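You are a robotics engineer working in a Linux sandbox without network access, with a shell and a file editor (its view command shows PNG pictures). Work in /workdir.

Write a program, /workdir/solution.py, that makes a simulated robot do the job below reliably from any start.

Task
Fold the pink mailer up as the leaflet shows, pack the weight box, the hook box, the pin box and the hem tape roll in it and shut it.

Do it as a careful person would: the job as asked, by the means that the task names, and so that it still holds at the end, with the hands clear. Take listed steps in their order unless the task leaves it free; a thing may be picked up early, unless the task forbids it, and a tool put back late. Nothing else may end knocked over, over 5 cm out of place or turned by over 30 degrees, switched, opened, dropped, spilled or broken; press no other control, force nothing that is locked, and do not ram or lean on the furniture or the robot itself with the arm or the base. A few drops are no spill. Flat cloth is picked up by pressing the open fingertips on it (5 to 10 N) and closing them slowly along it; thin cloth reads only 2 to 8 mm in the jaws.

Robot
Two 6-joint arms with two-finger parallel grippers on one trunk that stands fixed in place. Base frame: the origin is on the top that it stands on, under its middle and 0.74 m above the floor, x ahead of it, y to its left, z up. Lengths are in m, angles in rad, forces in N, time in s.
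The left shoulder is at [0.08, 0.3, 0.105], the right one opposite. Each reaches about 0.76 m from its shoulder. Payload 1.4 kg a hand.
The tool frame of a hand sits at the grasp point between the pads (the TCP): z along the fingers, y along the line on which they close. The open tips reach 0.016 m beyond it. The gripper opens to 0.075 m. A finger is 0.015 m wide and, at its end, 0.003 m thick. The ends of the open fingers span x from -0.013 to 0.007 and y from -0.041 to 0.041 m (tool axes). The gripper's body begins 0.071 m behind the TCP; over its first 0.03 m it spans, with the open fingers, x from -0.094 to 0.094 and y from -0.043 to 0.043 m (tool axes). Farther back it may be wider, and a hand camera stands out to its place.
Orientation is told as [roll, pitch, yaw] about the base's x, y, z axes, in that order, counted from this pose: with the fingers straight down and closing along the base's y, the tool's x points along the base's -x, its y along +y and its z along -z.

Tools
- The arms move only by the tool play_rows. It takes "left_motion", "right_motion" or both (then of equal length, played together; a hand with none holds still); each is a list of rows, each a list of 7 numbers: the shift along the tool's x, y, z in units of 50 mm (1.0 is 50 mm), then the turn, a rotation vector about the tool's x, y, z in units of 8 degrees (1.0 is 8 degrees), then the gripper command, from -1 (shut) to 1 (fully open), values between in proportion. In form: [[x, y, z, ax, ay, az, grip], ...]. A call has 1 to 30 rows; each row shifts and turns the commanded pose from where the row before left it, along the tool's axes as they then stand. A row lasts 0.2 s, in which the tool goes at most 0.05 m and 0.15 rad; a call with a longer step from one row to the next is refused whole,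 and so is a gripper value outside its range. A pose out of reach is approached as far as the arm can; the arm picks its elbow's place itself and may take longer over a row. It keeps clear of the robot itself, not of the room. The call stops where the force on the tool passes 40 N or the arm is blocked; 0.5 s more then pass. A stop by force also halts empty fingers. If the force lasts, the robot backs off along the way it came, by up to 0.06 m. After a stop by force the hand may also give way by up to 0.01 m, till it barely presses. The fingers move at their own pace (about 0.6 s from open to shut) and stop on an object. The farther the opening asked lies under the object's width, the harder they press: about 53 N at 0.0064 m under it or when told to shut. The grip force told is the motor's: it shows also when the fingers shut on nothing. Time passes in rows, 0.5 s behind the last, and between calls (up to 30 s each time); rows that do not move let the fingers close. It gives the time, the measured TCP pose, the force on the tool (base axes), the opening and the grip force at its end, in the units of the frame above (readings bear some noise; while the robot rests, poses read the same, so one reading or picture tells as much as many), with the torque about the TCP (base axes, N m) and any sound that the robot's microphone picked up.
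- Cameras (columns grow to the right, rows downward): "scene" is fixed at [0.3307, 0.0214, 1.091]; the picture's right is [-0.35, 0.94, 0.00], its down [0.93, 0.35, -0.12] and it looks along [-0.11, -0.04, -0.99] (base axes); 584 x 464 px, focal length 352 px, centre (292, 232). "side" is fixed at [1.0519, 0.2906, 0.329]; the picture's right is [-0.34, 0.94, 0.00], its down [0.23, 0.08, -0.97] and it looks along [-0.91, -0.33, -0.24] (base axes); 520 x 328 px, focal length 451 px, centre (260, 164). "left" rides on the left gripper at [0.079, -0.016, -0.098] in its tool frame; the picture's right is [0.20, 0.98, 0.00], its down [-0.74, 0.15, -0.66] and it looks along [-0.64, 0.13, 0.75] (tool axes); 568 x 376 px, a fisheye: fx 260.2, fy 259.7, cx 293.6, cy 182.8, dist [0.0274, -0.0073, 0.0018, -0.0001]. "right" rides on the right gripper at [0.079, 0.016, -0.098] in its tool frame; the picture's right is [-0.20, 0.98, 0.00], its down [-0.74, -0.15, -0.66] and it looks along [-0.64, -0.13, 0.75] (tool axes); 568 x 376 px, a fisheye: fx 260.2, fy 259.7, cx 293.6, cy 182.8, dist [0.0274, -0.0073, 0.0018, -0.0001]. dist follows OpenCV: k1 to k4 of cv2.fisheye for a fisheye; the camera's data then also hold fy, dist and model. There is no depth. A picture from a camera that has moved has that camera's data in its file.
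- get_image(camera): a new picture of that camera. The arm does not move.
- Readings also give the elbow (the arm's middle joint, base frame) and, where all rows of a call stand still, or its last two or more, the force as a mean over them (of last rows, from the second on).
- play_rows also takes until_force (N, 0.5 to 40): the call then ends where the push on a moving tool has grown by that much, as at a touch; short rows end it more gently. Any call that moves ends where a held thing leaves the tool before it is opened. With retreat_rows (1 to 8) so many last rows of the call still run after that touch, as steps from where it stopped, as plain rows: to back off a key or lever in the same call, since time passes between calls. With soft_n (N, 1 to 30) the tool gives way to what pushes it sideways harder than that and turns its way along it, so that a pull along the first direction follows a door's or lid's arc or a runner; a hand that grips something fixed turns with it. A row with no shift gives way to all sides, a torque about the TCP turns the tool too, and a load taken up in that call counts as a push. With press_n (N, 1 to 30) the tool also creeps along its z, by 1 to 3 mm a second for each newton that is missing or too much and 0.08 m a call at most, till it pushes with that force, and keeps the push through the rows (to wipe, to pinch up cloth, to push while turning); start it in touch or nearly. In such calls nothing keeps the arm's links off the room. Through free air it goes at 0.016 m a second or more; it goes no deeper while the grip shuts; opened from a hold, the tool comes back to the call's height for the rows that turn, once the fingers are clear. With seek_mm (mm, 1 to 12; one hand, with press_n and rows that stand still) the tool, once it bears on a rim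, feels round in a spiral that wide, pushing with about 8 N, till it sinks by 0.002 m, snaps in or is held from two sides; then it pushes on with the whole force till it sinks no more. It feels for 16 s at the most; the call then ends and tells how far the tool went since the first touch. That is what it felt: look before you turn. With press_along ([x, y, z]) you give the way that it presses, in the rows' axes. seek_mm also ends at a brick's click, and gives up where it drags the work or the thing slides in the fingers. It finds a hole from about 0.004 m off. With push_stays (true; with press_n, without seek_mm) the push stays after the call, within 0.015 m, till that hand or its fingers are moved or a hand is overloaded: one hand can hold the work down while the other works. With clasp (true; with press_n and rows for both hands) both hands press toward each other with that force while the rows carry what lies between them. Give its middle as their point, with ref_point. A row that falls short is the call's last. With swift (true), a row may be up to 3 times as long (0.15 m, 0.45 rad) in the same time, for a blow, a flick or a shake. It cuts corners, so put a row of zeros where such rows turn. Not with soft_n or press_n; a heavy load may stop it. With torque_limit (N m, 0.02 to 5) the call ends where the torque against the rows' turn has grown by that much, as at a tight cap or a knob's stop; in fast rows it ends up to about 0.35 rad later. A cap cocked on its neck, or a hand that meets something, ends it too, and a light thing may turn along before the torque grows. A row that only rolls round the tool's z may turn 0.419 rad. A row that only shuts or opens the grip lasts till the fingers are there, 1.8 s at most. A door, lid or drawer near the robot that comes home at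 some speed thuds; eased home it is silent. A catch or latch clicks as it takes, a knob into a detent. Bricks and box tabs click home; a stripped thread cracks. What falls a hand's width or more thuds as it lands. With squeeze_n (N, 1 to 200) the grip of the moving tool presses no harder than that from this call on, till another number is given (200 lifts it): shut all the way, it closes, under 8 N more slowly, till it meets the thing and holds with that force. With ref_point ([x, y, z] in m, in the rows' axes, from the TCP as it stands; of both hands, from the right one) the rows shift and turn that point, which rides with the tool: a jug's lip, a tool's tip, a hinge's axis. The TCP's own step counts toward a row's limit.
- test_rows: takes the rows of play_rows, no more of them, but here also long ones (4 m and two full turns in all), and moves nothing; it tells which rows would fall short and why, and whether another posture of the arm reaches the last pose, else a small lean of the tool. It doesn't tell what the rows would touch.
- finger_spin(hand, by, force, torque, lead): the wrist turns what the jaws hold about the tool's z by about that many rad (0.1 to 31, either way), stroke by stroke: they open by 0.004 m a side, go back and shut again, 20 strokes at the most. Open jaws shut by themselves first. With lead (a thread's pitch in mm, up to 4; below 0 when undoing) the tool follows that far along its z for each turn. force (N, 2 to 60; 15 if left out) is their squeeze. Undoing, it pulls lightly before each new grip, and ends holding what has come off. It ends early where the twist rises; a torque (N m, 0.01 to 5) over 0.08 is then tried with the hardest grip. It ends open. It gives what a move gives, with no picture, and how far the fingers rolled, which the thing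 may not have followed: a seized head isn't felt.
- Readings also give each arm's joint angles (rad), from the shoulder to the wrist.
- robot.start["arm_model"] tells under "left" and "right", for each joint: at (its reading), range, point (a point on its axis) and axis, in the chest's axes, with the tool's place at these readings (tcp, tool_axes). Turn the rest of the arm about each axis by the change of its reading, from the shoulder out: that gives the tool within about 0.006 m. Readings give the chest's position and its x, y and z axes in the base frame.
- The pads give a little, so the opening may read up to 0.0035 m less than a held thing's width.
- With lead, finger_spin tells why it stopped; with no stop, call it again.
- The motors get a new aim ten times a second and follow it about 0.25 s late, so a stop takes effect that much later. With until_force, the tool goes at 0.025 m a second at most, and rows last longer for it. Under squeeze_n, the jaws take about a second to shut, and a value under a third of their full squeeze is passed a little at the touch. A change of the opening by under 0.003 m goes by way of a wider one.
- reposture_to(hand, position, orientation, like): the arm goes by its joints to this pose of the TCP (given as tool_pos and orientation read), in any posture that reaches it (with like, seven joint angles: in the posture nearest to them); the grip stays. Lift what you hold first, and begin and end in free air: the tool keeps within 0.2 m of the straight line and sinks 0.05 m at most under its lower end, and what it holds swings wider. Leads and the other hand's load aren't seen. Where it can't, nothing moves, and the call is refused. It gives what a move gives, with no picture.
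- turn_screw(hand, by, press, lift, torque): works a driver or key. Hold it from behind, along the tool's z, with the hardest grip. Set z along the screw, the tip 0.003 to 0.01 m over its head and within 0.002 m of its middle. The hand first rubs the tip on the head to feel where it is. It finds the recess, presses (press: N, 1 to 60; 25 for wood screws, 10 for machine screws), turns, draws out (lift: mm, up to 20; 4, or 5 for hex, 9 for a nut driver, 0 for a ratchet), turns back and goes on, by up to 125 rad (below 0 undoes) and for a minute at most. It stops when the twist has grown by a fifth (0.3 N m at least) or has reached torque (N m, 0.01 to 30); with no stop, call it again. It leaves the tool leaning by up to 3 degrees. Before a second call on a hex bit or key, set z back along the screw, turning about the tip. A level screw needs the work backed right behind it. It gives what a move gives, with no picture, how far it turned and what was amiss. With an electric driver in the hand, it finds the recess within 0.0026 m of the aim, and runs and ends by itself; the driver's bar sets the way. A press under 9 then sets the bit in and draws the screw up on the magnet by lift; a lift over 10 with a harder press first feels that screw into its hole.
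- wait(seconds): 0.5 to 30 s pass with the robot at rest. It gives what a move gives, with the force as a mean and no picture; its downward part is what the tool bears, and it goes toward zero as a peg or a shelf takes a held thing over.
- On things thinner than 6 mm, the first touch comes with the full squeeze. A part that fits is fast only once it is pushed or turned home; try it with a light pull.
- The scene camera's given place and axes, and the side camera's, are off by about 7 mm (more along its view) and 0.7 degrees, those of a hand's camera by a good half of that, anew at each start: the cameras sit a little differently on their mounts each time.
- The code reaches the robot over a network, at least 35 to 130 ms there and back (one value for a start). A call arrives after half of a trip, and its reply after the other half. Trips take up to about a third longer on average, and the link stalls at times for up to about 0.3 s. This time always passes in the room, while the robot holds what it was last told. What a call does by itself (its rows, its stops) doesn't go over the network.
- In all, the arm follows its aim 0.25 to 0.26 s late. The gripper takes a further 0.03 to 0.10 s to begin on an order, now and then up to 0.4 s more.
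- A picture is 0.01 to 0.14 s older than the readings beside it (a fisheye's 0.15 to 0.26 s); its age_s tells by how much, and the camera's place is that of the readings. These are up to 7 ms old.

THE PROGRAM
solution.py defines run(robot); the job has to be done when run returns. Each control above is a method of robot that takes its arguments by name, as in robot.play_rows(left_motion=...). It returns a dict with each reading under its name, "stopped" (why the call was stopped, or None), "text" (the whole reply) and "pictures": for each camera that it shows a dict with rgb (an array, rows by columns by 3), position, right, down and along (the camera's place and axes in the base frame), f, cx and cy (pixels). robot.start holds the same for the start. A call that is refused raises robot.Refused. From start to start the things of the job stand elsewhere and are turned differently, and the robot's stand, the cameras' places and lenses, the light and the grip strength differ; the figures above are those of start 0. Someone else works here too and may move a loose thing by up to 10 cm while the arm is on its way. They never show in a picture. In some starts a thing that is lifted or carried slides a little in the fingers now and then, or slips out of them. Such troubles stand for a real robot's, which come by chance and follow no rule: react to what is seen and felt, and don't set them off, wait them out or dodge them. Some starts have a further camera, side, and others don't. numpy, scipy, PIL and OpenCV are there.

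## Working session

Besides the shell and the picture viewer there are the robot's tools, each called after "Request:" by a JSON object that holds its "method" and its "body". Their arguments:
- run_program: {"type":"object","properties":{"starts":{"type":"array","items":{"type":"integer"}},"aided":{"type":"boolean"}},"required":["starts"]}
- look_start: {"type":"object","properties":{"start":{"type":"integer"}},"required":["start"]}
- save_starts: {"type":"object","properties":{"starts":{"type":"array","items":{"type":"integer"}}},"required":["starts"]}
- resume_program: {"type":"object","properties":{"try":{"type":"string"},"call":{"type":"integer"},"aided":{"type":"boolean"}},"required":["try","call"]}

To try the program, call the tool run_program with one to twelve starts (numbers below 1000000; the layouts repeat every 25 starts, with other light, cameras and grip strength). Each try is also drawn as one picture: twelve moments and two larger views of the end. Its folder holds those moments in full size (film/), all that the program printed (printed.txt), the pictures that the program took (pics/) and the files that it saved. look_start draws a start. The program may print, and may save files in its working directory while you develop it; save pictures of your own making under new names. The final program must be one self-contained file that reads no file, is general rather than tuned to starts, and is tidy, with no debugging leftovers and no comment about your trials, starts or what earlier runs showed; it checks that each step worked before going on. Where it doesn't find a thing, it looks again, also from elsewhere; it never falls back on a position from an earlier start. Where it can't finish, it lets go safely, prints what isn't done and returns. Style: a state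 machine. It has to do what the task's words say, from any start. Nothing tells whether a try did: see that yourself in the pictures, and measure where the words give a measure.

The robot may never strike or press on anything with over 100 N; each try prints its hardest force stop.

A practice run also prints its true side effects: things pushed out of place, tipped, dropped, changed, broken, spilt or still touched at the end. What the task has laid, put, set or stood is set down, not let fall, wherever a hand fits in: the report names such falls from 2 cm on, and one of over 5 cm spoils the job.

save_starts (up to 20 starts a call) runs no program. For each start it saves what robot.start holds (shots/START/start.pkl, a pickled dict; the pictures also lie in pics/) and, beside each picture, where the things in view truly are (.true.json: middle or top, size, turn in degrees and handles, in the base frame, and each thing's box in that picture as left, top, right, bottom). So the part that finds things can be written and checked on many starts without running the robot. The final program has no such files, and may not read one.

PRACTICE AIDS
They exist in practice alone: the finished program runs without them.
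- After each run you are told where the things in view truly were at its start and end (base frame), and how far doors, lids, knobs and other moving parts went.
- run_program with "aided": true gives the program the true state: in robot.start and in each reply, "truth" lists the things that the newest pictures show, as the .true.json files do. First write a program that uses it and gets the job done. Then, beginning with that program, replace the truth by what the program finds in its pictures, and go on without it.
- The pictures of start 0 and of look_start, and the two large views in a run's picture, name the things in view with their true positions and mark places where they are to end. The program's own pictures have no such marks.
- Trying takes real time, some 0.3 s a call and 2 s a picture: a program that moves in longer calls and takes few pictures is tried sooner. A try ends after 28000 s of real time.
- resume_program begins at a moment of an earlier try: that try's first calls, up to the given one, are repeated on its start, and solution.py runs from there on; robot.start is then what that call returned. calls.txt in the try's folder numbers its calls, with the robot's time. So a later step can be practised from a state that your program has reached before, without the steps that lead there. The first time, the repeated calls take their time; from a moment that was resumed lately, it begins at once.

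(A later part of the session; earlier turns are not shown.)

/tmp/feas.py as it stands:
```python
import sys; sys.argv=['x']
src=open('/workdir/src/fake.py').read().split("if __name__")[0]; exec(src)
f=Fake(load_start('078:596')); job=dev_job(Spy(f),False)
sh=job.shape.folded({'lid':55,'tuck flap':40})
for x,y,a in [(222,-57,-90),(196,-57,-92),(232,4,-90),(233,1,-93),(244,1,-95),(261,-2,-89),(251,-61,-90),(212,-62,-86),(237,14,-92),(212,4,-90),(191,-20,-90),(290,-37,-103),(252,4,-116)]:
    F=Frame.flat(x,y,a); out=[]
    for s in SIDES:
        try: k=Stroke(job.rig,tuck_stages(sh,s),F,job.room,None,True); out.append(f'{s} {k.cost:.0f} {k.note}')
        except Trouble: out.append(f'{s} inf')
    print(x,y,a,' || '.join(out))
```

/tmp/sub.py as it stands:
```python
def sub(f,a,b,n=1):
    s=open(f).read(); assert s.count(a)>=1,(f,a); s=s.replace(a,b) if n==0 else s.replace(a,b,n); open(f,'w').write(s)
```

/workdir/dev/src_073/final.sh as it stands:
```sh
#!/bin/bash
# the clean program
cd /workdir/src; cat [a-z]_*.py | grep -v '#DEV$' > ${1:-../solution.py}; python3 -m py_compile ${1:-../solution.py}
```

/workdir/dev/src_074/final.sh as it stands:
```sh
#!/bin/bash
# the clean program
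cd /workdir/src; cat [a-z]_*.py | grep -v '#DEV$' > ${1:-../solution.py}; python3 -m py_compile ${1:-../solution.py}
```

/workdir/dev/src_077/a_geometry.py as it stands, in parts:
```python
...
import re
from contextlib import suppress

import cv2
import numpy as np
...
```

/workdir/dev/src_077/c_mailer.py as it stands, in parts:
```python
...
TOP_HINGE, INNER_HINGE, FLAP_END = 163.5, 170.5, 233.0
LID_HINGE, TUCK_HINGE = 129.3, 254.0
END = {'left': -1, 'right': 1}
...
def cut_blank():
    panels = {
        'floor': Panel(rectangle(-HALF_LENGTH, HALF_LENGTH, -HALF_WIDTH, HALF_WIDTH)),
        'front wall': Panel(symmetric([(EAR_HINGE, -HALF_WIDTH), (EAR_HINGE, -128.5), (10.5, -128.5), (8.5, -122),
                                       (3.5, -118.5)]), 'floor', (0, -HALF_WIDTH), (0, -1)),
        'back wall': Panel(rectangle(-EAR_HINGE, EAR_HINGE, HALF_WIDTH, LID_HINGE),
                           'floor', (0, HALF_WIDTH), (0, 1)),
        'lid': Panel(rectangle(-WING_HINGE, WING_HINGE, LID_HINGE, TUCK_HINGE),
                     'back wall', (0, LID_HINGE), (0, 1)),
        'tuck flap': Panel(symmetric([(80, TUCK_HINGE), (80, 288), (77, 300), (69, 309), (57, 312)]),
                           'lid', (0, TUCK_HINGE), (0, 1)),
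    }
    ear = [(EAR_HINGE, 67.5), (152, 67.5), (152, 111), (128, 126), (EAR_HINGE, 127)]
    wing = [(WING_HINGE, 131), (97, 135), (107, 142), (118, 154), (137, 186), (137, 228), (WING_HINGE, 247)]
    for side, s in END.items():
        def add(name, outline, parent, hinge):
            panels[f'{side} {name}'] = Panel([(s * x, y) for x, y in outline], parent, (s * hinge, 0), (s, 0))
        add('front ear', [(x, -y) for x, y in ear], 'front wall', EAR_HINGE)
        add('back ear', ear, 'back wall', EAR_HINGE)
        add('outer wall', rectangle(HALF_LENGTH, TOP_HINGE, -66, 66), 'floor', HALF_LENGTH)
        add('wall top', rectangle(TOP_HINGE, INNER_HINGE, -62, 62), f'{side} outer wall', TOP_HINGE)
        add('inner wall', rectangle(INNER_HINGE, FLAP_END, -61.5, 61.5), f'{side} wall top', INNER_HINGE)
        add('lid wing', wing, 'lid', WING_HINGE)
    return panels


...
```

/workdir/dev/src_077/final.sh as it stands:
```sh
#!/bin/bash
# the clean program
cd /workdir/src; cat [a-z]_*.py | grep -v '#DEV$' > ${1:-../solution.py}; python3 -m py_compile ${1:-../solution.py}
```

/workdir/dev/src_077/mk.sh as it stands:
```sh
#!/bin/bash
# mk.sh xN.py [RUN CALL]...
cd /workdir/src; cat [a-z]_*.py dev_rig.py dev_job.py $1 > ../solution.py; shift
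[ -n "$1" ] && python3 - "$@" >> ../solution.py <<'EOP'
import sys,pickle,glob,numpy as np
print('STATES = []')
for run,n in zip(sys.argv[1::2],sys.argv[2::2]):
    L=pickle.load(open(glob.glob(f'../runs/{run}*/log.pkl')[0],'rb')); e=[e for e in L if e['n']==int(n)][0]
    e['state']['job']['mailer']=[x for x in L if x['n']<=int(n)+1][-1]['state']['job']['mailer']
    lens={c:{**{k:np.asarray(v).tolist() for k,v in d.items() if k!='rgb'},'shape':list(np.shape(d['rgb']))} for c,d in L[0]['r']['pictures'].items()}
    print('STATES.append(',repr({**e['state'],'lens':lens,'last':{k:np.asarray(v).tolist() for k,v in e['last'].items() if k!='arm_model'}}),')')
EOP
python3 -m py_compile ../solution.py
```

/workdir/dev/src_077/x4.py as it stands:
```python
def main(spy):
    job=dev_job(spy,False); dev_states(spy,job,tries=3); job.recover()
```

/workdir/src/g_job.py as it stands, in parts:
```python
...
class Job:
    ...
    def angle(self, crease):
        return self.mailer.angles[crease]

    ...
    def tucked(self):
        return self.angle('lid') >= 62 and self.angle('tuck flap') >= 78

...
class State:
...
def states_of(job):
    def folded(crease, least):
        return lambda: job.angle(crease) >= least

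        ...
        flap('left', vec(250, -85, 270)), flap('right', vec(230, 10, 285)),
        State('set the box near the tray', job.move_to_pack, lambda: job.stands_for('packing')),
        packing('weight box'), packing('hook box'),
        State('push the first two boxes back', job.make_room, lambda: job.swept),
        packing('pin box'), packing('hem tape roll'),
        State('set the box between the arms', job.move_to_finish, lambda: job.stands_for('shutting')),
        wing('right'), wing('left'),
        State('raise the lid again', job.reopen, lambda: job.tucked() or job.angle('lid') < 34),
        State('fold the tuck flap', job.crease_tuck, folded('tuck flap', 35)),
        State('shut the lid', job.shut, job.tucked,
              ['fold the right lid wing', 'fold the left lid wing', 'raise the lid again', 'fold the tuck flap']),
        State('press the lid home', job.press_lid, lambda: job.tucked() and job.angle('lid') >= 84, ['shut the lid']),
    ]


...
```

```bash
cd /workdir/src; python3 - <<'E'
import sys,re
sys.path.insert(0,'/tmp')
from sub import sub
sub('a_geometry.py',"from contextlib import suppress\n","from contextlib import suppress\nfrom itertools import product\n")
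sub('c_mailer.py',"LID_HINGE, TUCK_HINGE = 129.3, 254.0","LID_HINGE, TUCK_HINGE, TUCK_EDGE = 129.3, 254.0, 312.0")
sub('c_mailer.py',"(69, 309), (57, 312)]","(69, 309), (57, TUCK_EDGE)]")
sub('g_job.py',"job.crease_tuck, folded('tuck flap', 35)),","job.crease_tuck, folded('tuck flap', 35), ['raise the lid again']),")
E
grep -n '\bproduct\b' [a-z]_*.py | cut -c1-100
./mk.sh x4.py; sed -i 's/tuck_stages(sh,s)/reopening_stages(sh,s)/' /tmp/feas.py;  (OMP_NUM_THREADS=1 python3 /tmp/feas.py 2>&1 | cut -c1-200) & OMP_NUM_THREADS=1 timeout 60 python3 fake.py 079:635 2>&1 | cut -c1-150 > /tmp/f79.txt; wait; cat /tmp/f79.txt
```

```text
a_geometry.py:7:from itertools import product
f_job.py:281:    ways = list(product((0, 12, 24, 36), range(-48, 49, 12), range(0, 360, 90), (-40, 0
222 -57 -90 left 90 23 9 8 8 8 8 8 8 8 36>-90 c89 || right 9 1 1 1 1 1 1 1 1 1 42>29 c163
196 -57 -92 left 466 364 29 12 10 10 10 10 10 10 48>-92 c87 || right 20 4 2 4 4 1 1 1 1 2 42>27 c161
232 4 -90 left 76 10 8 8 8 8 8 8 9 8 36>-90 c89 || right 77 11 8 8 8 8 8 8 8 8 36>90 c-90
233 1 -93 left 70 20 6 6 6 6 6 6 6 6 38>-73 c86 || right 76 10 8 8 8 8 8 8 8 8 36>87 c-93
244 1 -95 left 51 11 5 5 5 5 5 5 5 5 27>-67 c84 || right 60 20 5 5 5 5 5 5 5 5 27>57 c-95
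261 -2 -89 left 45 5 5 5 5 5 5 5 5 5 27>-61 c90 || right 42 8 4 4 4 4 4 4 4 4 42>53 c-89
251 -61 -90 left 58 8 6 6 6 6 6 6 6 6 38>-70 c89 || right 4 2 1 0 0 0 0 0 0 0 38>15 c171
212 -62 -86 left 209 99 17 13 13 13 13 14 14 13 27>-58 c-171 || right 3 1 0 0 0 0 0 0 0 0 38>19 c175
237 14 -92 left 59 19 5 5 5 5 5 5 5 5 27>-64 c87 || right 75 25 7 6 6 6 6 6 6 6 38>68 c-92
212 4 -90 left 98 18 10 10 10 10 10 10 10 10 48>-90 c89 || right 105 24 10 10 10 10 10 10 10 10 48>90 c-90
191 -20 -90 left 246 40 49 25 22 22 22 22 22 22 48>-90 c180 || right 92 10 10 11 11 10 10 10 10 10 52>59 c161
290 -37 -103 left 11 3 1 1 1 1 1 1 1 1 42>-42 c77 || right 10 7 1 0 0 0 0 0 0 0 38>2 c158
252 4 -116 left 0 0 0 0 0 0 0 0 0 0 36>-26 c154 || right 64 19 5 5 5 5 6 6 6 6 27>36 c-116
raise the lid again
   @ 18 635 922
   stroke right 92 10 10 11 11 10 10 10 10 10 52>59 c161
[ WARN:0@1.396] global loadsave.cpp:1617 imencodeWithMetadata Unsupported depth image for selected encoder is fallbacked to CV_8U.
shut the lid
   @ 20 644 939
   handier {'left': 2215.0, 'right': 229.0}
   stroke right 229 2 2 2 2 2 2 9 197 3 2 2 2 36>90 c-89 | 37>78 c-84 | 40>67 c-77 | 41>62 c-74 | 45>55 c-70 | 49>50 c-66 | 39>68 c-77 | 36>81 c-85 | 
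   backstop 1 0 0 36>-134 c-109 | 48>-143 c-103
   FAKE: robot gap 9, table gap 27 ('right', 3, 4, [[265.0, -15.0, 70.0], [162.0, -42.0, 88.0]]) ['shut', 'follow']
LEFT []
079:635 robot time 987 cpu 2.4 tests 2
```

```bash
cd /workdir/src; ./mk.sh x4.py; for n in 4@16 0@18; do (OMP_NUM_THREADS=1 timeout 30 python3 fake.py $n > /tmp/fake_$n.txt 2>&1 &) ; done; sleep 9; cut -c1-90 /tmp/fake_4@16.txt /tmp/fake_0@18.txt | grep -v '^   [@hs]'; ./final.sh; ./final.sh /tmp/final.py; python3 /tmp/chk.py /tmp/final.py | grep -v 'unused local'; awk 'length>130' /tmp/final.py | head; cmp /tmp/final.py /workdir/solution.py; grep -n -i 'DEV\|truth\|debug' /workdir/solution.py | head; diff /workdir/dev/solution_077_clean.py /workdir/solution.py
```

```text
fold the right lid wing
fold the left lid wing
fold the tuck flap
shut the lid
   backstop 1 0 1 48>-126 c-108
LEFT []
4@16 robot time 621 cpu 6.8 tests 0
fold the tuck flap
shut the lid
   backstop 2 0 1 60>-120 c120 | 48>-126 c112
LEFT []
0@18 robot time 637 cpu 2.5 tests 0
unused [] []
stored only set()
self. unknown set()
6a7
> from itertools import product
263c264
< LID_HINGE, TUCK_HINGE = 129.3, 254.0
---
> LID_HINGE, TUCK_HINGE, TUCK_EDGE = 129.3, 254.0, 312.0
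298c299
<         'tuck flap': Panel(symmetric([(80, TUCK_HINGE), (80, 288), (77, 300), (69, 309), (57, 312)]),
---
>         'tuck flap': Panel(symmetric([(80, TUCK_HINGE), (80, 288), (77, 300), (69, 309), (57, TUCK_EDGE)]),
1607c1608
< CREASED = {'lid': 7, 'tuck flap': 50}
---
> CREASED, SHUT = {'lid': 7, 'tuck flap': 50}, {'lid': 91, 'tuck flap': 88}
1610a1612,1617
> def tuck_stops(shape):
>     """The lid's and the tuck flap's angles on the way; a flap that is bent already is pinched as it stands."""
>     lid, tuck = shape.angles['lid'], shape.angles['tuck flap']
>     return TUCK_STOPS if lid < 0 or lid + tuck < 20 else [(lid, tuck)] + TUCK_STOPS[2:]
> 
> 
1612c1619
<     """The lid's and the tuck flap's angles while a pinch creases the flap, then draws the lid and its wings down."""
---
>     """Stages in which a pinch creases the tuck flap, then draws the lid and its wings down."""
1614c1621
<     for lid, tuck in TUCK_STOPS:
---
>     for lid, tuck in tuck_stops(shape):
1620a1628,1643
> def reopening_stages(shape, side):
>     """Stages in which the shut fingers reach under the tuck flap's free edge and lead a half shut lid back up."""
>     ways = list(product((0, 12, 24, 36), range(-48, 49, 12), range(0, 360, 90), (-40, 0, 40)))
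>     axes = np.array([about(EY, sway) @ lean(90, tilt, camera) for tilt, sway, camera, _ in ways])
>     bias = np.array([(36 - tilt) / (2 if camera % 180 else 6) + (sway / 24) ** 2 for tilt, sway, camera, _ in ways])
>     places = np.outer([x for *_, x in ways], EX)
> 
>     def at_edge(lid, away):
>         state = shape.folded({'lid': lid})
>         edge = state.panel_frames()['tuck flap'](vec(0, TUCK_EDGE, CARD))
>         return Stage(side, axes, edge + places + axes[:, :, 2] * 24 - EY * away, state.blocks(['tuck flap']), bias=bias)
> 
>     first = shape.angles['lid']
>     return [at_edge(first, 24)] + [at_edge(lid, 6) for lid in np.linspace(first, -24, 7)] + [at_edge(12, 30)]
> 
> 
1652a1676,1681
> def press_stages(shape, side):
>     """Stages that press the lid home with the shut fingertips."""
>     return [pointing(side, state.panel_frames()['lid'](vec(0, TUCK_HINGE - 25, 0)), state.blocks(['lid', 'tuck flap']), -EZ * 8)
>             for state in (shape, shape.folded(SHUT))]
> 
> 
2337a2367,2375
>     def reopen(self):
>         side = min(SIDES, key=lambda side: self.effort(reopening_stages(self.shape, side), self.mailer.frame))
>         self.park(OTHER[side])
>         _, *aims = self.enter(side, self.stroke(reopening_stages(self.shape, side), True).aims)
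>         self.expect({'lid': 12})
>         self.run(side, aims)
>         self.withdraw(side, 50)
>         self.look(shift=20, loose=['tuck flap'])
> 
2342c2380
<         first = self.shape.folded(dict(zip(('lid', 'tuck flap'), TUCK_STOPS[0]))).moved(self.mailer.frame)
---
>         first = self.shape.folded(dict(zip(('lid', 'tuck flap'), tuck_stops(self.shape)[0]))).moved(self.mailer.frame)
2373c2411
<         self.expect({'lid': 91, 'tuck flap': 88})
---
>         self.expect(SHUT)
2381a2420,2434
>         if not self.tucked():
>             raise Trouble('the tuck flap has not gone in')
> 
>     def tucked(self):
>         return self.angle('lid') >= 62 and self.angle('tuck flap') >= 78
> 
>     def press_lid(self):
>         side = min(SIDES, key=lambda side: self.effort(press_stages(self.shape, side), self.mailer.frame))
>         self.park(OTHER[side])
>         _, home = self.press(side, self.stroke(press_stages(self.shape, side)).aims)
>         self.expect(SHUT)
>         self.run(side, [Aim(home.pose, 0, SLOW, home.push)])
>         self.rig.rest(DWELL)
>         self.run(side, [Aim(Frame(p=EZ * 40) @ home.pose, 0)])
>         self.look()
2392c2445
<         self.look(shift=20, loose=('front wall', 'back wall', 'lid'))
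---
>         self.look(shift=20, loose=('front wall', 'back wall', 'lid', 'tuck flap'))
2449,2451c2502,2506
<         State('fold the tuck flap', job.crease_tuck, folded('tuck flap', 35)),
<         State('shut the lid', job.shut, lambda: job.angle('lid') >= 84 and job.angle('tuck flap') >= 78,
<               ['fold the right lid wing', 'fold the left lid wing', 'fold the tuck flap']),
---
>         State('raise the lid again', job.reopen, lambda: job.tucked() or job.angle('lid') < 34),
>         State('fold the tuck flap', job.crease_tuck, folded('tuck flap', 35), ['raise the lid again']),
>         State('shut the lid', job.shut, job.tucked,
>               ['fold the right lid wing', 'fold the left lid wing', 'raise the lid again', 'fold the tuck flap']),
>         State('press the lid home', job.press_lid, lambda: job.tucked() and job.angle('lid') >= 84, ['shut the lid']),
```

```bash
cd /workdir/src; python3 - <<'E'
import sys,re
sys.path.insert(0,'/tmp')
from sub import sub
sub('g_job.py',"""    def tucked(self):
        return self.angle('lid') >= 62 and self.angle('tuck flap') >= 78
""","""    def tucked(self):
        \"\"\"Whether the flap is behind the front wall; nothing else keeps the springy lid level.\"\"\"
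        return self.angle('lid') >= (62 if self.angle('tuck flap') >= 78 else 84)
""")
sub('g_job.py',"""job.press_lid, lambda: job.tucked() and job.angle('lid') >= 84,""","""job.press_lid, folded('lid', 84),""")
E
./final.sh; python3 /tmp/chk.py /workdir/solution.py | grep -v 'unused local'; awk 'length>130' /workdir/solution.py; cp /workdir/solution.py /workdir/dev/solution_080_clean.py; cp -r /workdir/src /workdir/dev/src_080; tail -42 /workdir/solution.py | head -12
```

```text
unused [] []
stored only set()
self. unknown set()
        State('push the first two boxes back', job.make_room, lambda: job.swept),
        packing('pin box'), packing('hem tape roll'),
        State('set the box between the arms', job.move_to_finish, lambda: job.stands_for('shutting')),
        wing('right'), wing('left'),
        State('raise the lid again', job.reopen, lambda: job.tucked() or job.angle('lid') < 34),
        State('fold the tuck flap', job.crease_tuck, folded('tuck flap', 35), ['raise the lid again']),
        State('shut the lid', job.shut, job.tucked,
              ['fold the right lid wing', 'fold the left lid wing', 'raise the lid again', 'fold the tuck flap']),
        State('press the lid home', job.press_lid, folded('lid', 84), ['shut the lid']),
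    ]
```

Request:
{"method": "run_program", "body": {"starts": [152,153,154,155,156,157,158,159,160,161,162,163]}}

```text
start 152: the program ran to its end; ended at 798 s after 501 calls; force stops 0; side effects: none; picture: runs/080_start152/film.png
truly, at the start (base frame, m): pink mailer middle [0.233, 0.035, 0.002], turned 45.0 degrees; weight box middle [0.445, 0.403, 0.014], turned 135.0 degrees; pink mailer inside top [0.231, 0.038, 0.003], turned 45.0 degrees; hook box middle [0.378, 0.48, 0.015], turned 128.0 degrees; pin box middle [0.386, 0.352, 0.014], turned 133.0 degrees; hem tape roll middle [0.318, 0.428, 0.015], turned 131.0 degrees; pink mailer left front ear middle [0.213, -0.119, 0.002], turned to -0.0 degrees (shut 90.0, open 0.0); pink mailer front wall middle [0.301, -0.033, 0.002], turned to 0.0 degrees (shut 90.0, open 0.0); notions order tray middle [0.382, 0.416, 0.005], turned 131.0 degrees; leaflet middle [-0.072, 0.437, 0.133], turned 46.0 degrees; pink mailer left outer wall middle [0.141, -0.057, 0.002], turned to 0.0 degrees (shut 90.0, open 0.0); pink mailer right front ear middle [0.388, 0.055, 0.002], turned to -0.0 degrees (shut 90.0, open 0.0); pink mailer left wall top middle [0.115, -0.083, 0.002], turned to 0.0 degrees (shut 90.0, open 0.0); pink mailer left inner wall middle [0.09, -0.108, 0.002], turned to 0.0 degrees (shut 90.0, open 0.0); pink mailer right lid wing middle [0.176, 0.25, 0.002], turned to 0.0 degrees (shut 90.0, open 0.0); thread guide post middle [0.573, 0.587, 0.027], turned 45.0 degrees
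truly, at the end (base frame, m): pink mailer middle [0.237, 0.056, 0.002], turned -89.0 degrees; weight box middle [0.272, 0.098, 0.012], turned 96.0 degrees; pink mailer inside top [0.241, 0.056, 0.003], turned -89.0 degrees; hook box middle [0.275, 0.014, 0.013], turned -89.0 degrees; pin box middle [0.214, 0.087, 0.012], turned 91.0 degrees; hem tape roll middle [0.216, 0.017, 0.013], turned 51.0 degrees; pink mailer left wall top middle [0.236, 0.152, 0.067], turned to 82.6 degrees (shut 90.0, open 0.0); pink mailer left back ear middle [0.271, 0.152, 0.032], turned to 89.6 degrees (shut 90.0, open 0.0); pink mailer left outer wall middle [0.236, 0.155, 0.034], turned to 89.6 degrees (shut 90.0, open 0.0); pink mailer left lid wing middle [0.236, 0.144, 0.04], turned to 89.1 degrees (shut 90.0, open 0.0); notions order tray middle [0.382, 0.416, 0.005], turned 131.0 degrees; pink mailer left inner wall middle [0.236, 0.148, 0.035], turned to 96.7 degrees (shut 90.0, open 0.0); pink mailer left front ear middle [0.198, 0.151, 0.035], turned to 89.5 degrees (shut 90.0, open 0.0); pink mailer lid middle [0.238, 0.056, 0.064], turned to 91.1 degrees (shut 90.0, open 0.0); pink mailer back wall middle [0.301, 0.057, 0.034], turned to 91.1 degrees (shut 90.0, open 0.0); pink mailer right wall top middle [0.239, -0.039, 0.067], turned to 80.4 degrees (shut 90.0, open 0.0)
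truly, parts that move: pink mailer left front ear turns from 90 (shut) to 0 (open) degrees: -0 at the start, -72.5 to 162.3 on the way, 89.5 at the end; pink mailer front wall turns from 90 (shut) to 0 (open) degrees: 0 at the start, 0 to 159.4 on the way, 85.6 at the end; pink mailer left outer wall turns from 90 (shut) to 0 (open) degrees: 0 at the start, 0 to 90.4 on the way, 89.6 at the end; pink mailer right front ear turns from 90 (shut) to 0 (open) degrees: -0 at the start, -103.8 to 168.9 on the way, 89.6 at the end; pink mailer left wall top turns from 90 (shut) to 0 (open) degrees: 0 at the start, 0 to 99 on the way, 82.6 at the end; pink mailer left inner wall turns from 90 (shut) to 0 (open) degrees: 0 at the start, 0 to 110.8 on the way, 96.7 at the end; pink mailer right lid wing turns from 90 (shut) to 0 (open) degrees: 0 at the start, 0 to 152 on the way, 89.1 at the end; pink mailer right outer wall turns from 90 (shut) to 0 (open) degrees: 0 at the start, 0 to 90.4 on the way, 89.6 at the end
survey the table
fold up the front wall
fold up the back wall
fold in the right front ear
fold in the right back ear
fold in the left front ear
fold in the left back ear
roll in the left wall
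roll in the right wall
set the box near the tray
pack the weight box
pack the hook box
push the first two boxes back
pack the pin box
pack the hem tape roll
set the box between the arms
fold the right lid wing
fold the left lid wing
fold the tuck flap
shut the lid
The mailer is packed and shut.

start 153: the program ran to its end; ended at 899 s after 595 calls; force stops 0; side effects: none; picture: runs/080_start153/film.png
truly, at the start (base frame, m): pink mailer middle [0.092, -0.106, 0.002], turned 45.0 degrees; weight box middle [0.403, 0.23, 0.014], turned 103.0 degrees; pink mailer inside top [0.089, -0.103, 0.003], turned 45.0 degrees; hook box middle [0.387, 0.33, 0.015], turned 96.0 degrees; pin box middle [0.326, 0.217, 0.014], turned 101.0 degrees; hem tape roll middle [0.309, 0.318, 0.015], turned 99.0 degrees; notions order tray middle [0.356, 0.274, 0.005], turned 99.0 degrees; bobbin cover middle [0.481, 0.403, 0.018], turned 45.0 degrees; thread guide post middle [0.431, 0.445, 0.027], turned 45.0 degrees; bobbin case middle [0.544, 0.332, 0.007], turned 45.0 degrees; pin rack middle [0.484, 0.442, 0.009], turned 45.0 degrees; spool felt middle [0.528, 0.45, 0.015], turned 45.0 degrees; spool pin middle [0.481, 0.495, 0.051], turned 45.0 degrees; wound bobbin middle [0.594, 0.382, 0.006], turned 45.0 degrees; hem guide middle [0.629, 0.31, 0.008], turned 45.0 degrees; pink mailer right front ear middle [0.247, -0.086, 0.002], turned to -0.0 degrees (shut 90.0, open 0.0)
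truly, at the end (base frame, m): pink mailer middle [0.219, 0.001, 0.002], turned -90.0 degrees; weight box middle [0.255, 0.036, 0.012], turned 85.0 degrees; pink mailer inside top [0.223, 0.001, 0.003], turned -90.0 degrees; hook box middle [0.254, -0.044, 0.013], turned -96.0 degrees; pin box middle [0.195, 0.033, 0.012], turned 89.0 degrees; hem tape roll middle [0.189, -0.036, 0.013], turned 16.0 degrees; notions order tray middle [0.356, 0.274, 0.005], turned 99.0 degrees; thread guide post middle [0.431, 0.445, 0.027], turned 45.0 degrees; bobbin cover middle [0.481, 0.403, 0.018], turned 45.0 degrees; pink mailer left wall top middle [0.22, 0.096, 0.067], turned to 81.1 degrees (shut 90.0, open 0.0); pink mailer right wall top middle [0.219, -0.094, 0.067], turned to 79.4 degrees (shut 90.0, open 0.0); pink mailer left back ear middle [0.254, 0.096, 0.032], turned to 89.6 degrees (shut 90.0, open 0.0); pink mailer right back ear middle [0.253, -0.094, 0.032], turned to 89.6 degrees (shut 90.0, open 0.0); bobbin case middle [0.544, 0.332, 0.007], turned 45.0 degrees; pink mailer left outer wall middle [0.22, 0.099, 0.034], turned to 89.6 degrees (shut 90.0, open 0.0); pink mailer right outer wall middle [0.219, -0.098, 0.034], turned to 89.7 degrees (shut 90.0, open 0.0)
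truly, parts that move: pink mailer right front ear turns from 90 (shut) to 0 (open) degrees: -0 at the start, -48.2 to 170.5 on the way, 89.6 at the end; pink mailer right outer wall turns from 90 (shut) to 0 (open) degrees: 0 at the start, -0.1 to 90.4 on the way, 89.7 at the end; pink mailer right wall top turns from 90 (shut) to 0 (open) degrees: 0 at the start, 0 to 99 on the way, 79.4 at the end; pink mailer right inner wall turns from 90 (shut) to 0 (open) degrees: 0 at the start, 0 to 111.5 on the way, 99.8 at the end; pink mailer right back ear turns from 90 (shut) to 0 (open) degrees: 0 at the start, -0.5 to 155 on the way, 89.6 at the end; pink mailer front wall turns from 90 (shut) to 0 (open) degrees: 0 at the start, 0 to 152.1 on the way, 86.2 at the end; pink mailer back wall turns from 90 (shut) to 0 (open) degrees: -0 at the start, -0.7 to 134.4 on the way, 91.2 at the end; pink mailer right lid wing turns from 90 (shut) to 0 (open) degrees: 0 at the start, 0 to 154.2 on the way, 89.5 at the end
survey the table
fold up the front wall
fold up the back wall
fold in the right front ear
fold in the right back ear
fold in the left front ear
fold in the left back ear
roll in the left wall
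roll in the right wall
set the box near the tray
pack the weight box
pack the hook box
push the first two boxes back
pack the pin box
pack the hem tape roll
set the box between the arms
fold the right lid wing
fold the left lid wing
fold the tuck flap
shut the lid
The mailer is packed and shut.

start 154: the program ran to its end; ended at 787 s after 488 calls; force stops 0; side effects: none; picture: runs/080_start154/film.png
truly, at the start (base frame, m): pink mailer middle [0.233, 0.035, 0.002], turned 45.0 degrees; weight box middle [0.544, 0.328, 0.014], turned -137.0 degrees; pink mailer inside top [0.231, 0.038, 0.003], turned 45.0 degrees; hook box middle [0.465, 0.264, 0.015], turned -144.0 degrees; pin box middle [0.593, 0.267, 0.014], turned -139.0 degrees; hem tape roll middle [0.514, 0.202, 0.015], turned -141.0 degrees; pink mailer right inner wall middle [0.376, 0.178, 0.002], turned to 0.0 degrees (shut 90.0, open 0.0); notions order tray middle [0.529, 0.265, 0.005], turned -141.0 degrees; pink mailer right wall top middle [0.351, 0.153, 0.002], turned to 0.0 degrees (shut 90.0, open 0.0); pink mailer right back ear middle [0.253, 0.19, 0.002], turned to 0.0 degrees (shut 90.0, open 0.0); pink mailer right outer wall middle [0.326, 0.128, 0.002], turned to 0.0 degrees (shut 90.0, open 0.0); pink mailer right lid wing middle [0.176, 0.25, 0.002], turned to 0.0 degrees (shut 90.0, open 0.0); pink mailer right front ear middle [0.388, 0.055, 0.002], turned to -0.0 degrees (shut 90.0, open 0.0); pink mailer left front ear middle [0.213, -0.119, 0.002], turned to -0.0 degrees (shut 90.0, open 0.0); pink mailer front wall middle [0.301, -0.033, 0.002], turned to 0.0 degrees (shut 90.0, open 0.0); pink mailer back wall middle [0.165, 0.104, 0.002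], turned to -0.0 degrees (shut 90.0, open 0.0)
truly, at the end (base frame, m): pink mailer middle [0.239, 0.001, 0.002], turned -91.0 degrees; weight box middle [0.272, 0.045, 0.012], turned 100.0 degrees; pink mailer inside top [0.243, 0.001, 0.003], turned -91.0 degrees; hook box middle [0.272, -0.044, 0.013], turned 87.0 degrees; pin box middle [0.215, 0.035, 0.012], turned -92.0 degrees; hem tape roll middle [0.217, -0.034, 0.013], turned -57.0 degrees; pink mailer right wall top middle [0.238, -0.094, 0.067], turned to 81.0 degrees (shut 90.0, open 0.0); pink mailer left wall top middle [0.24, 0.096, 0.067], turned to 80.4 degrees (shut 90.0, open 0.0); pink mailer right back ear middle [0.272, -0.095, 0.032], turned to 89.6 degrees (shut 90.0, open 0.0); pink mailer left back ear middle [0.275, 0.095, 0.032], turned to 89.6 degrees (shut 90.0, open 0.0); pink mailer right outer wall middle [0.238, -0.098, 0.034], turned to 89.6 degrees (shut 90.0, open 0.0); pink mailer left outer wall middle [0.24, 0.099, 0.034], turned to 89.6 degrees (shut 90.0, open 0.0); pink mailer right inner wall middle [0.238, -0.091, 0.036], turned to 98.3 degrees (shut 90.0, open 0.0); pink mailer right lid wing middle [0.238, -0.087, 0.04], turned to 89.1 degrees (shut 90.0, open 0.0); pink mailer left inner wall middle [0.24, 0.092, 0.036], turned to 98.9 degrees (shut 90.0, open 0.0); pink mailer left lid wing middle [0.24, 0.088, 0.04], turned to 89.1 degrees (shut 90.0, open 0.0)
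truly, parts that move: pink mailer right inner wall turns from 90 (shut) to 0 (open) degrees: 0 at the start, 0 to 111.6 on the way, 98.3 at the end; pink mailer right wall top turns from 90 (shut) to 0 (open) degrees: 0 at the start, 0 to 99.3 on the way, 81 at the end; pink mailer right back ear turns from 90 (shut) to 0 (open) degrees: 0 at the start, -6.6 to 151.2 on the way, 89.6 at the end; pink mailer right outer wall turns from 90 (shut) to 0 (open) degrees: 0 at the start, 0 to 90.4 on the way, 89.6 at the end; pink mailer right lid wing turns from 90 (shut) to 0 (open) degrees: 0 at the start, 0 to 145.5 on the way, 89.1 at the end; pink mailer right front ear turns from 90 (shut) to 0 (open) degrees: -0 at the start, -103.6 to 157.5 on the way, 89.5 at the end; pink mailer left front ear turns from 90 (shut) to 0 (open) degrees: -0 at the start, -71.7 to 161.8 on the way, 89.5 at the end; pink mailer front wall turns from 90 (shut) to 0 (open) degrees: 0 at the start, 0 to 159.1 on the way, 86.1 at the end
survey the table
fold up the front wall
fold up the back wall
fold in the right front ear
fold in the right back ear
fold in the left front ear
fold in the left back ear
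roll in the left wall
roll in the right wall
set the box near the tray
pack the weight box
pack the hook box
push the first two boxes back
pack the pin box
pack the hem tape roll
set the box between the arms
fold the right lid wing
fold the left lid wing
fold the tuck flap
shut the lid
The mailer is packed and shut.

start 155: the program ran to its end; ended at 897 s after 566 calls; force stops 0; side effects: none; picture: runs/080_start155/film.png
truly, at the start (base frame, m): pink mailer middle [0.092, -0.106, 0.002], turned 45.0 degrees; weight box middle [0.418, 0.296, 0.014], turned -124.0 degrees; pink mailer inside top [0.089, -0.103, 0.003], turned 45.0 degrees; hook box middle [0.355, 0.215, 0.015], turned -131.0 degrees; pin box middle [0.48, 0.247, 0.014], turned -126.0 degrees; hem tape roll middle [0.417, 0.167, 0.015], turned -128.0 degrees; notions order tray middle [0.417, 0.231, 0.005], turned -128.0 degrees; bobbin cover middle [0.481, 0.403, 0.018], turned 45.0 degrees; thread guide post middle [0.431, 0.445, 0.027], turned 45.0 degrees; bobbin case middle [0.544, 0.332, 0.007], turned 45.0 degrees; pin rack middle [0.484, 0.442, 0.009], turned 45.0 degrees; spool felt middle [0.528, 0.45, 0.015], turned 45.0 degrees; spool pin middle [0.481, 0.495, 0.051], turned 45.0 degrees; wound bobbin middle [0.594, 0.382, 0.006], turned 45.0 degrees; hem guide middle [0.629, 0.31, 0.008], turned 45.0 degrees; pink mailer right front ear middle [0.247, -0.086, 0.002], turned to -0.0 degrees (shut 90.0, open 0.0)
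truly, at the end (base frame, m): pink mailer middle [0.247, -0.061, 0.002], turned -93.0 degrees; weight box middle [0.284, -0.029, 0.012], turned 86.0 degrees; pink mailer inside top [0.251, -0.062, 0.003], turned -93.0 degrees; hook box middle [0.277, -0.115, 0.013], turned 80.0 degrees; pin box middle [0.226, -0.031, 0.012], turned -93.0 degrees; hem tape roll middle [0.225, -0.099, 0.013], turned -14.0 degrees; pink mailer right wall top middle [0.241, -0.157, 0.067], turned to 80.8 degrees (shut 90.0, open 0.0); pink mailer right back ear middle [0.276, -0.158, 0.032], turned to 89.6 degrees (shut 90.0, open 0.0); notions order tray middle [0.417, 0.231, 0.005], turned -128.0 degrees; pink mailer right outer wall middle [0.241, -0.16, 0.034], turned to 89.6 degrees (shut 90.0, open 0.0); pink mailer right lid wing middle [0.242, -0.149, 0.04], turned to 89.1 degrees (shut 90.0, open 0.0); pink mailer right inner wall middle [0.242, -0.153, 0.036], turned to 98.5 degrees (shut 90.0, open 0.0); thread guide post middle [0.431, 0.445, 0.027], turned 45.0 degrees; pink mailer right front ear middle [0.204, -0.154, 0.035], turned to 89.6 degrees (shut 90.0, open 0.0); bobbin cover middle [0.481, 0.403, 0.018], turned 45.0 degrees; pink mailer back wall middle [0.31, -0.065, 0.034], turned to 91.2 degrees (shut 90.0, open 0.0)
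truly, parts that move: pink mailer right front ear turns from 90 (shut) to 0 (open) degrees: -0 at the start, -32.5 to 166.2 on the way, 89.6 at the end; pink mailer right outer wall turns from 90 (shut) to 0 (open) degrees: 0 at the start, 0 to 90.4 on the way, 89.6 at the end; pink mailer right wall top turns from 90 (shut) to 0 (open) degrees: 0 at the start, 0 to 98.4 on the way, 80.8 at the end; pink mailer right inner wall turns from 90 (shut) to 0 (open) degrees: 0 at the start, 0 to 110.9 on the way, 98.5 at the end; pink mailer right back ear turns from 90 (shut) to 0 (open) degrees: 0 at the start, -5.6 to 149 on the way, 89.6 at the end; pink mailer front wall turns from 90 (shut) to 0 (open) degrees: 0 at the start, 0 to 148.1 on the way, 86 at the end; pink mailer back wall turns from 90 (shut) to 0 (open) degrees: -0 at the start, -0.1 to 137.6 on the way, 91.2 at the end; pink mailer right lid wing turns from 90 (shut) to 0 (open) degrees: 0 at the start, 0 to 147.7 on the way, 89.1 at the end
survey the table
fold up the front wall
fold up the back wall
fold in the right front ear
fold in the right back ear
fold in the left front ear
fold in the left back ear
roll in the left wall
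roll in the right wall
set the box near the tray
pack the weight box
pack the hook box
push the first two boxes back
pack the pin box
pack the hem tape roll
set the box between the arms
fold the right lid wing
fold the left lid wing
fold the tuck flap
shut the lid
The mailer is packed and shut.

start 156: the program ran to its end; ended at 822 s after 512 calls; force stops 0; side effects: none; picture: runs/080_start156/film.png
truly, at the start (base frame, m): pink mailer middle [0.163, -0.035, 0.002], turned 45.0 degrees; weight box middle [0.377, 0.382, 0.014], turned -78.0 degrees; pink mailer inside top [0.16, -0.033, 0.003], turned 45.0 degrees; hook box middle [0.391, 0.281, 0.015], turned -85.0 degrees; pin box middle [0.454, 0.393, 0.014], turned -80.0 degrees; hem tape roll middle [0.469, 0.292, 0.015], turned -82.0 degrees; notions order tray middle [0.422, 0.337, 0.005], turned -82.0 degrees; pink mailer right inner wall middle [0.306, 0.108, 0.002], turned to 0.0 degrees (shut 90.0, open 0.0); bobbin cover middle [0.552, 0.474, 0.018], turned 45.0 degrees; thread guide post middle [0.502, 0.516, 0.027], turned 45.0 degrees; bobbin case middle [0.615, 0.403, 0.007], turned 45.0 degrees; pink mailer right wall top middle [0.281, 0.083, 0.002], turned to 0.0 degrees (shut 90.0, open 0.0); pink mailer front wall middle [0.231, -0.103, 0.002], turned to 0.0 degrees (shut 90.0, open 0.0); pin rack middle [0.555, 0.513, 0.009], turned 45.0 degrees; pink mailer left front ear middle [0.143, -0.19, 0.002], turned to -0.0 degrees (shut 90.0, open 0.0); pink mailer right outer wall middle [0.255, 0.057, 0.002], turned to 0.0 degrees (shut 90.0, open 0.0)
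truly, at the end (base frame, m): pink mailer middle [0.232, 0.024, 0.002], turned -92.0 degrees; weight box middle [0.265, 0.062, 0.012], turned -92.0 degrees; pink mailer inside top [0.236, 0.024, 0.003], turned -92.0 degrees; hook box middle [0.261, -0.024, 0.013], turned -97.0 degrees; pin box middle [0.207, 0.058, 0.012], turned -93.0 degrees; hem tape roll middle [0.203, -0.012, 0.013], turned -168.0 degrees; notions order tray middle [0.422, 0.337, 0.005], turned -82.0 degrees; pink mailer left wall top middle [0.235, 0.12, 0.067], turned to 81.3 degrees (shut 90.0, open 0.0); pink mailer left back ear middle [0.27, 0.119, 0.032], turned to 89.6 degrees (shut 90.0, open 0.0); pink mailer left outer wall middle [0.235, 0.123, 0.034], turned to 89.6 degrees (shut 90.0, open 0.0); pink mailer left lid wing middle [0.235, 0.112, 0.04], turned to 89.1 degrees (shut 90.0, open 0.0); pink mailer left inner wall middle [0.235, 0.116, 0.036], turned to 98.0 degrees (shut 90.0, open 0.0); pink mailer right wall top middle [0.23, -0.071, 0.067], turned to 80.5 degrees (shut 90.0, open 0.0); pink mailer left front ear middle [0.198, 0.121, 0.035], turned to 89.5 degrees (shut 90.0, open 0.0); pink mailer right back ear middle [0.264, -0.072, 0.032], turned to 89.6 degrees (shut 90.0, open 0.0); pink mailer right outer wall middle [0.229, -0.074, 0.034], turned to 89.6 degrees (shut 90.0, open 0.0)
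truly, parts that move: pink mailer right inner wall turns from 90 (shut) to 0 (open) degrees: 0 at the start, 0 to 111.1 on the way, 98.7 at the end; pink mailer right wall top turns from 90 (shut) to 0 (open) degrees: 0 at the start, 0 to 98.2 on the way, 80.5 at the end; pink mailer front wall turns from 90 (shut) to 0 (open) degrees: 0 at the start, -0.4 to 159 on the way, 86.2 at the end; pink mailer left front ear turns from 90 (shut) to 0 (open) degrees: -0 at the start, -71.3 to 158.6 on the way, 89.5 at the end; pink mailer right outer wall turns from 90 (shut) to 0 (open) degrees: 0 at the start, -0.1 to 90.5 on the way, 89.6 at the end; pink mailer back wall turns from 90 (shut) to 0 (open) degrees: -0 at the start, -0.1 to 139.1 on the way, 91.2 at the end; pink mailer left outer wall turns from 90 (shut) to 0 (open) degrees: 0 at the start, 0 to 90.4 on the way, 89.6 at the end; pink mailer right front ear turns from 90 (shut) to 0 (open) degrees: -0 at the start, -71.3 to 167.7 on the way, 89.6 at the end
survey the table
fold up the front wall
fold up the back wall
fold in the right front ear
fold in the right back ear
fold in the left front ear
fold in the left back ear
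roll in the left wall
roll in the right wall
set the box near the tray
pack the weight box
pack the hook box
push the first two boxes back
pack the pin box
pack the hem tape roll
set the box between the arms
fold the right lid wing
fold the left lid wing
fold the tuck flap
shut the lid
The mailer is packed and shut.

start 157: the program ran to its end; ended at 872 s after 546 calls; force stops 0; side effects: none; picture: runs/080_start157/film.png
truly, at the start (base frame, m): pink mailer middle [0.233, 0.035, 0.002], turned 45.0 degrees; weight box middle [0.317, 0.442, 0.014], turned -54.0 degrees; pink mailer inside top [0.231, 0.038, 0.003], turned 45.0 degrees; hook box middle [0.371, 0.355, 0.015], turned -61.0 degrees; pin box middle [0.384, 0.483, 0.014], turned -56.0 degrees; hem tape roll middle [0.438, 0.397, 0.015], turned -58.0 degrees; pink mailer left front ear middle [0.213, -0.119, 0.002], turned to -0.0 degrees (shut 90.0, open 0.0); leaflet middle [-0.06, 0.479, 0.133], turned 51.0 degrees; notions order tray middle [0.377, 0.419, 0.005], turned -58.0 degrees; pink mailer front wall middle [0.301, -0.033, 0.002], turned to 0.0 degrees (shut 90.0, open 0.0); pink mailer left outer wall middle [0.141, -0.057, 0.002], turned to 0.0 degrees (shut 90.0, open 0.0); pink mailer right front ear middle [0.388, 0.055, 0.002], turned to -0.0 degrees (shut 90.0, open 0.0); pink mailer left wall top middle [0.115, -0.083, 0.002], turned to 0.0 degrees (shut 90.0, open 0.0); pink mailer left inner wall middle [0.09, -0.108, 0.002], turned to 0.0 degrees (shut 90.0, open 0.0); thread guide post middle [0.573, 0.587, 0.027], turned 45.0 degrees; pink mailer right lid wing middle [0.176, 0.25, 0.002], turned to 0.0 degrees (shut 90.0, open 0.0)
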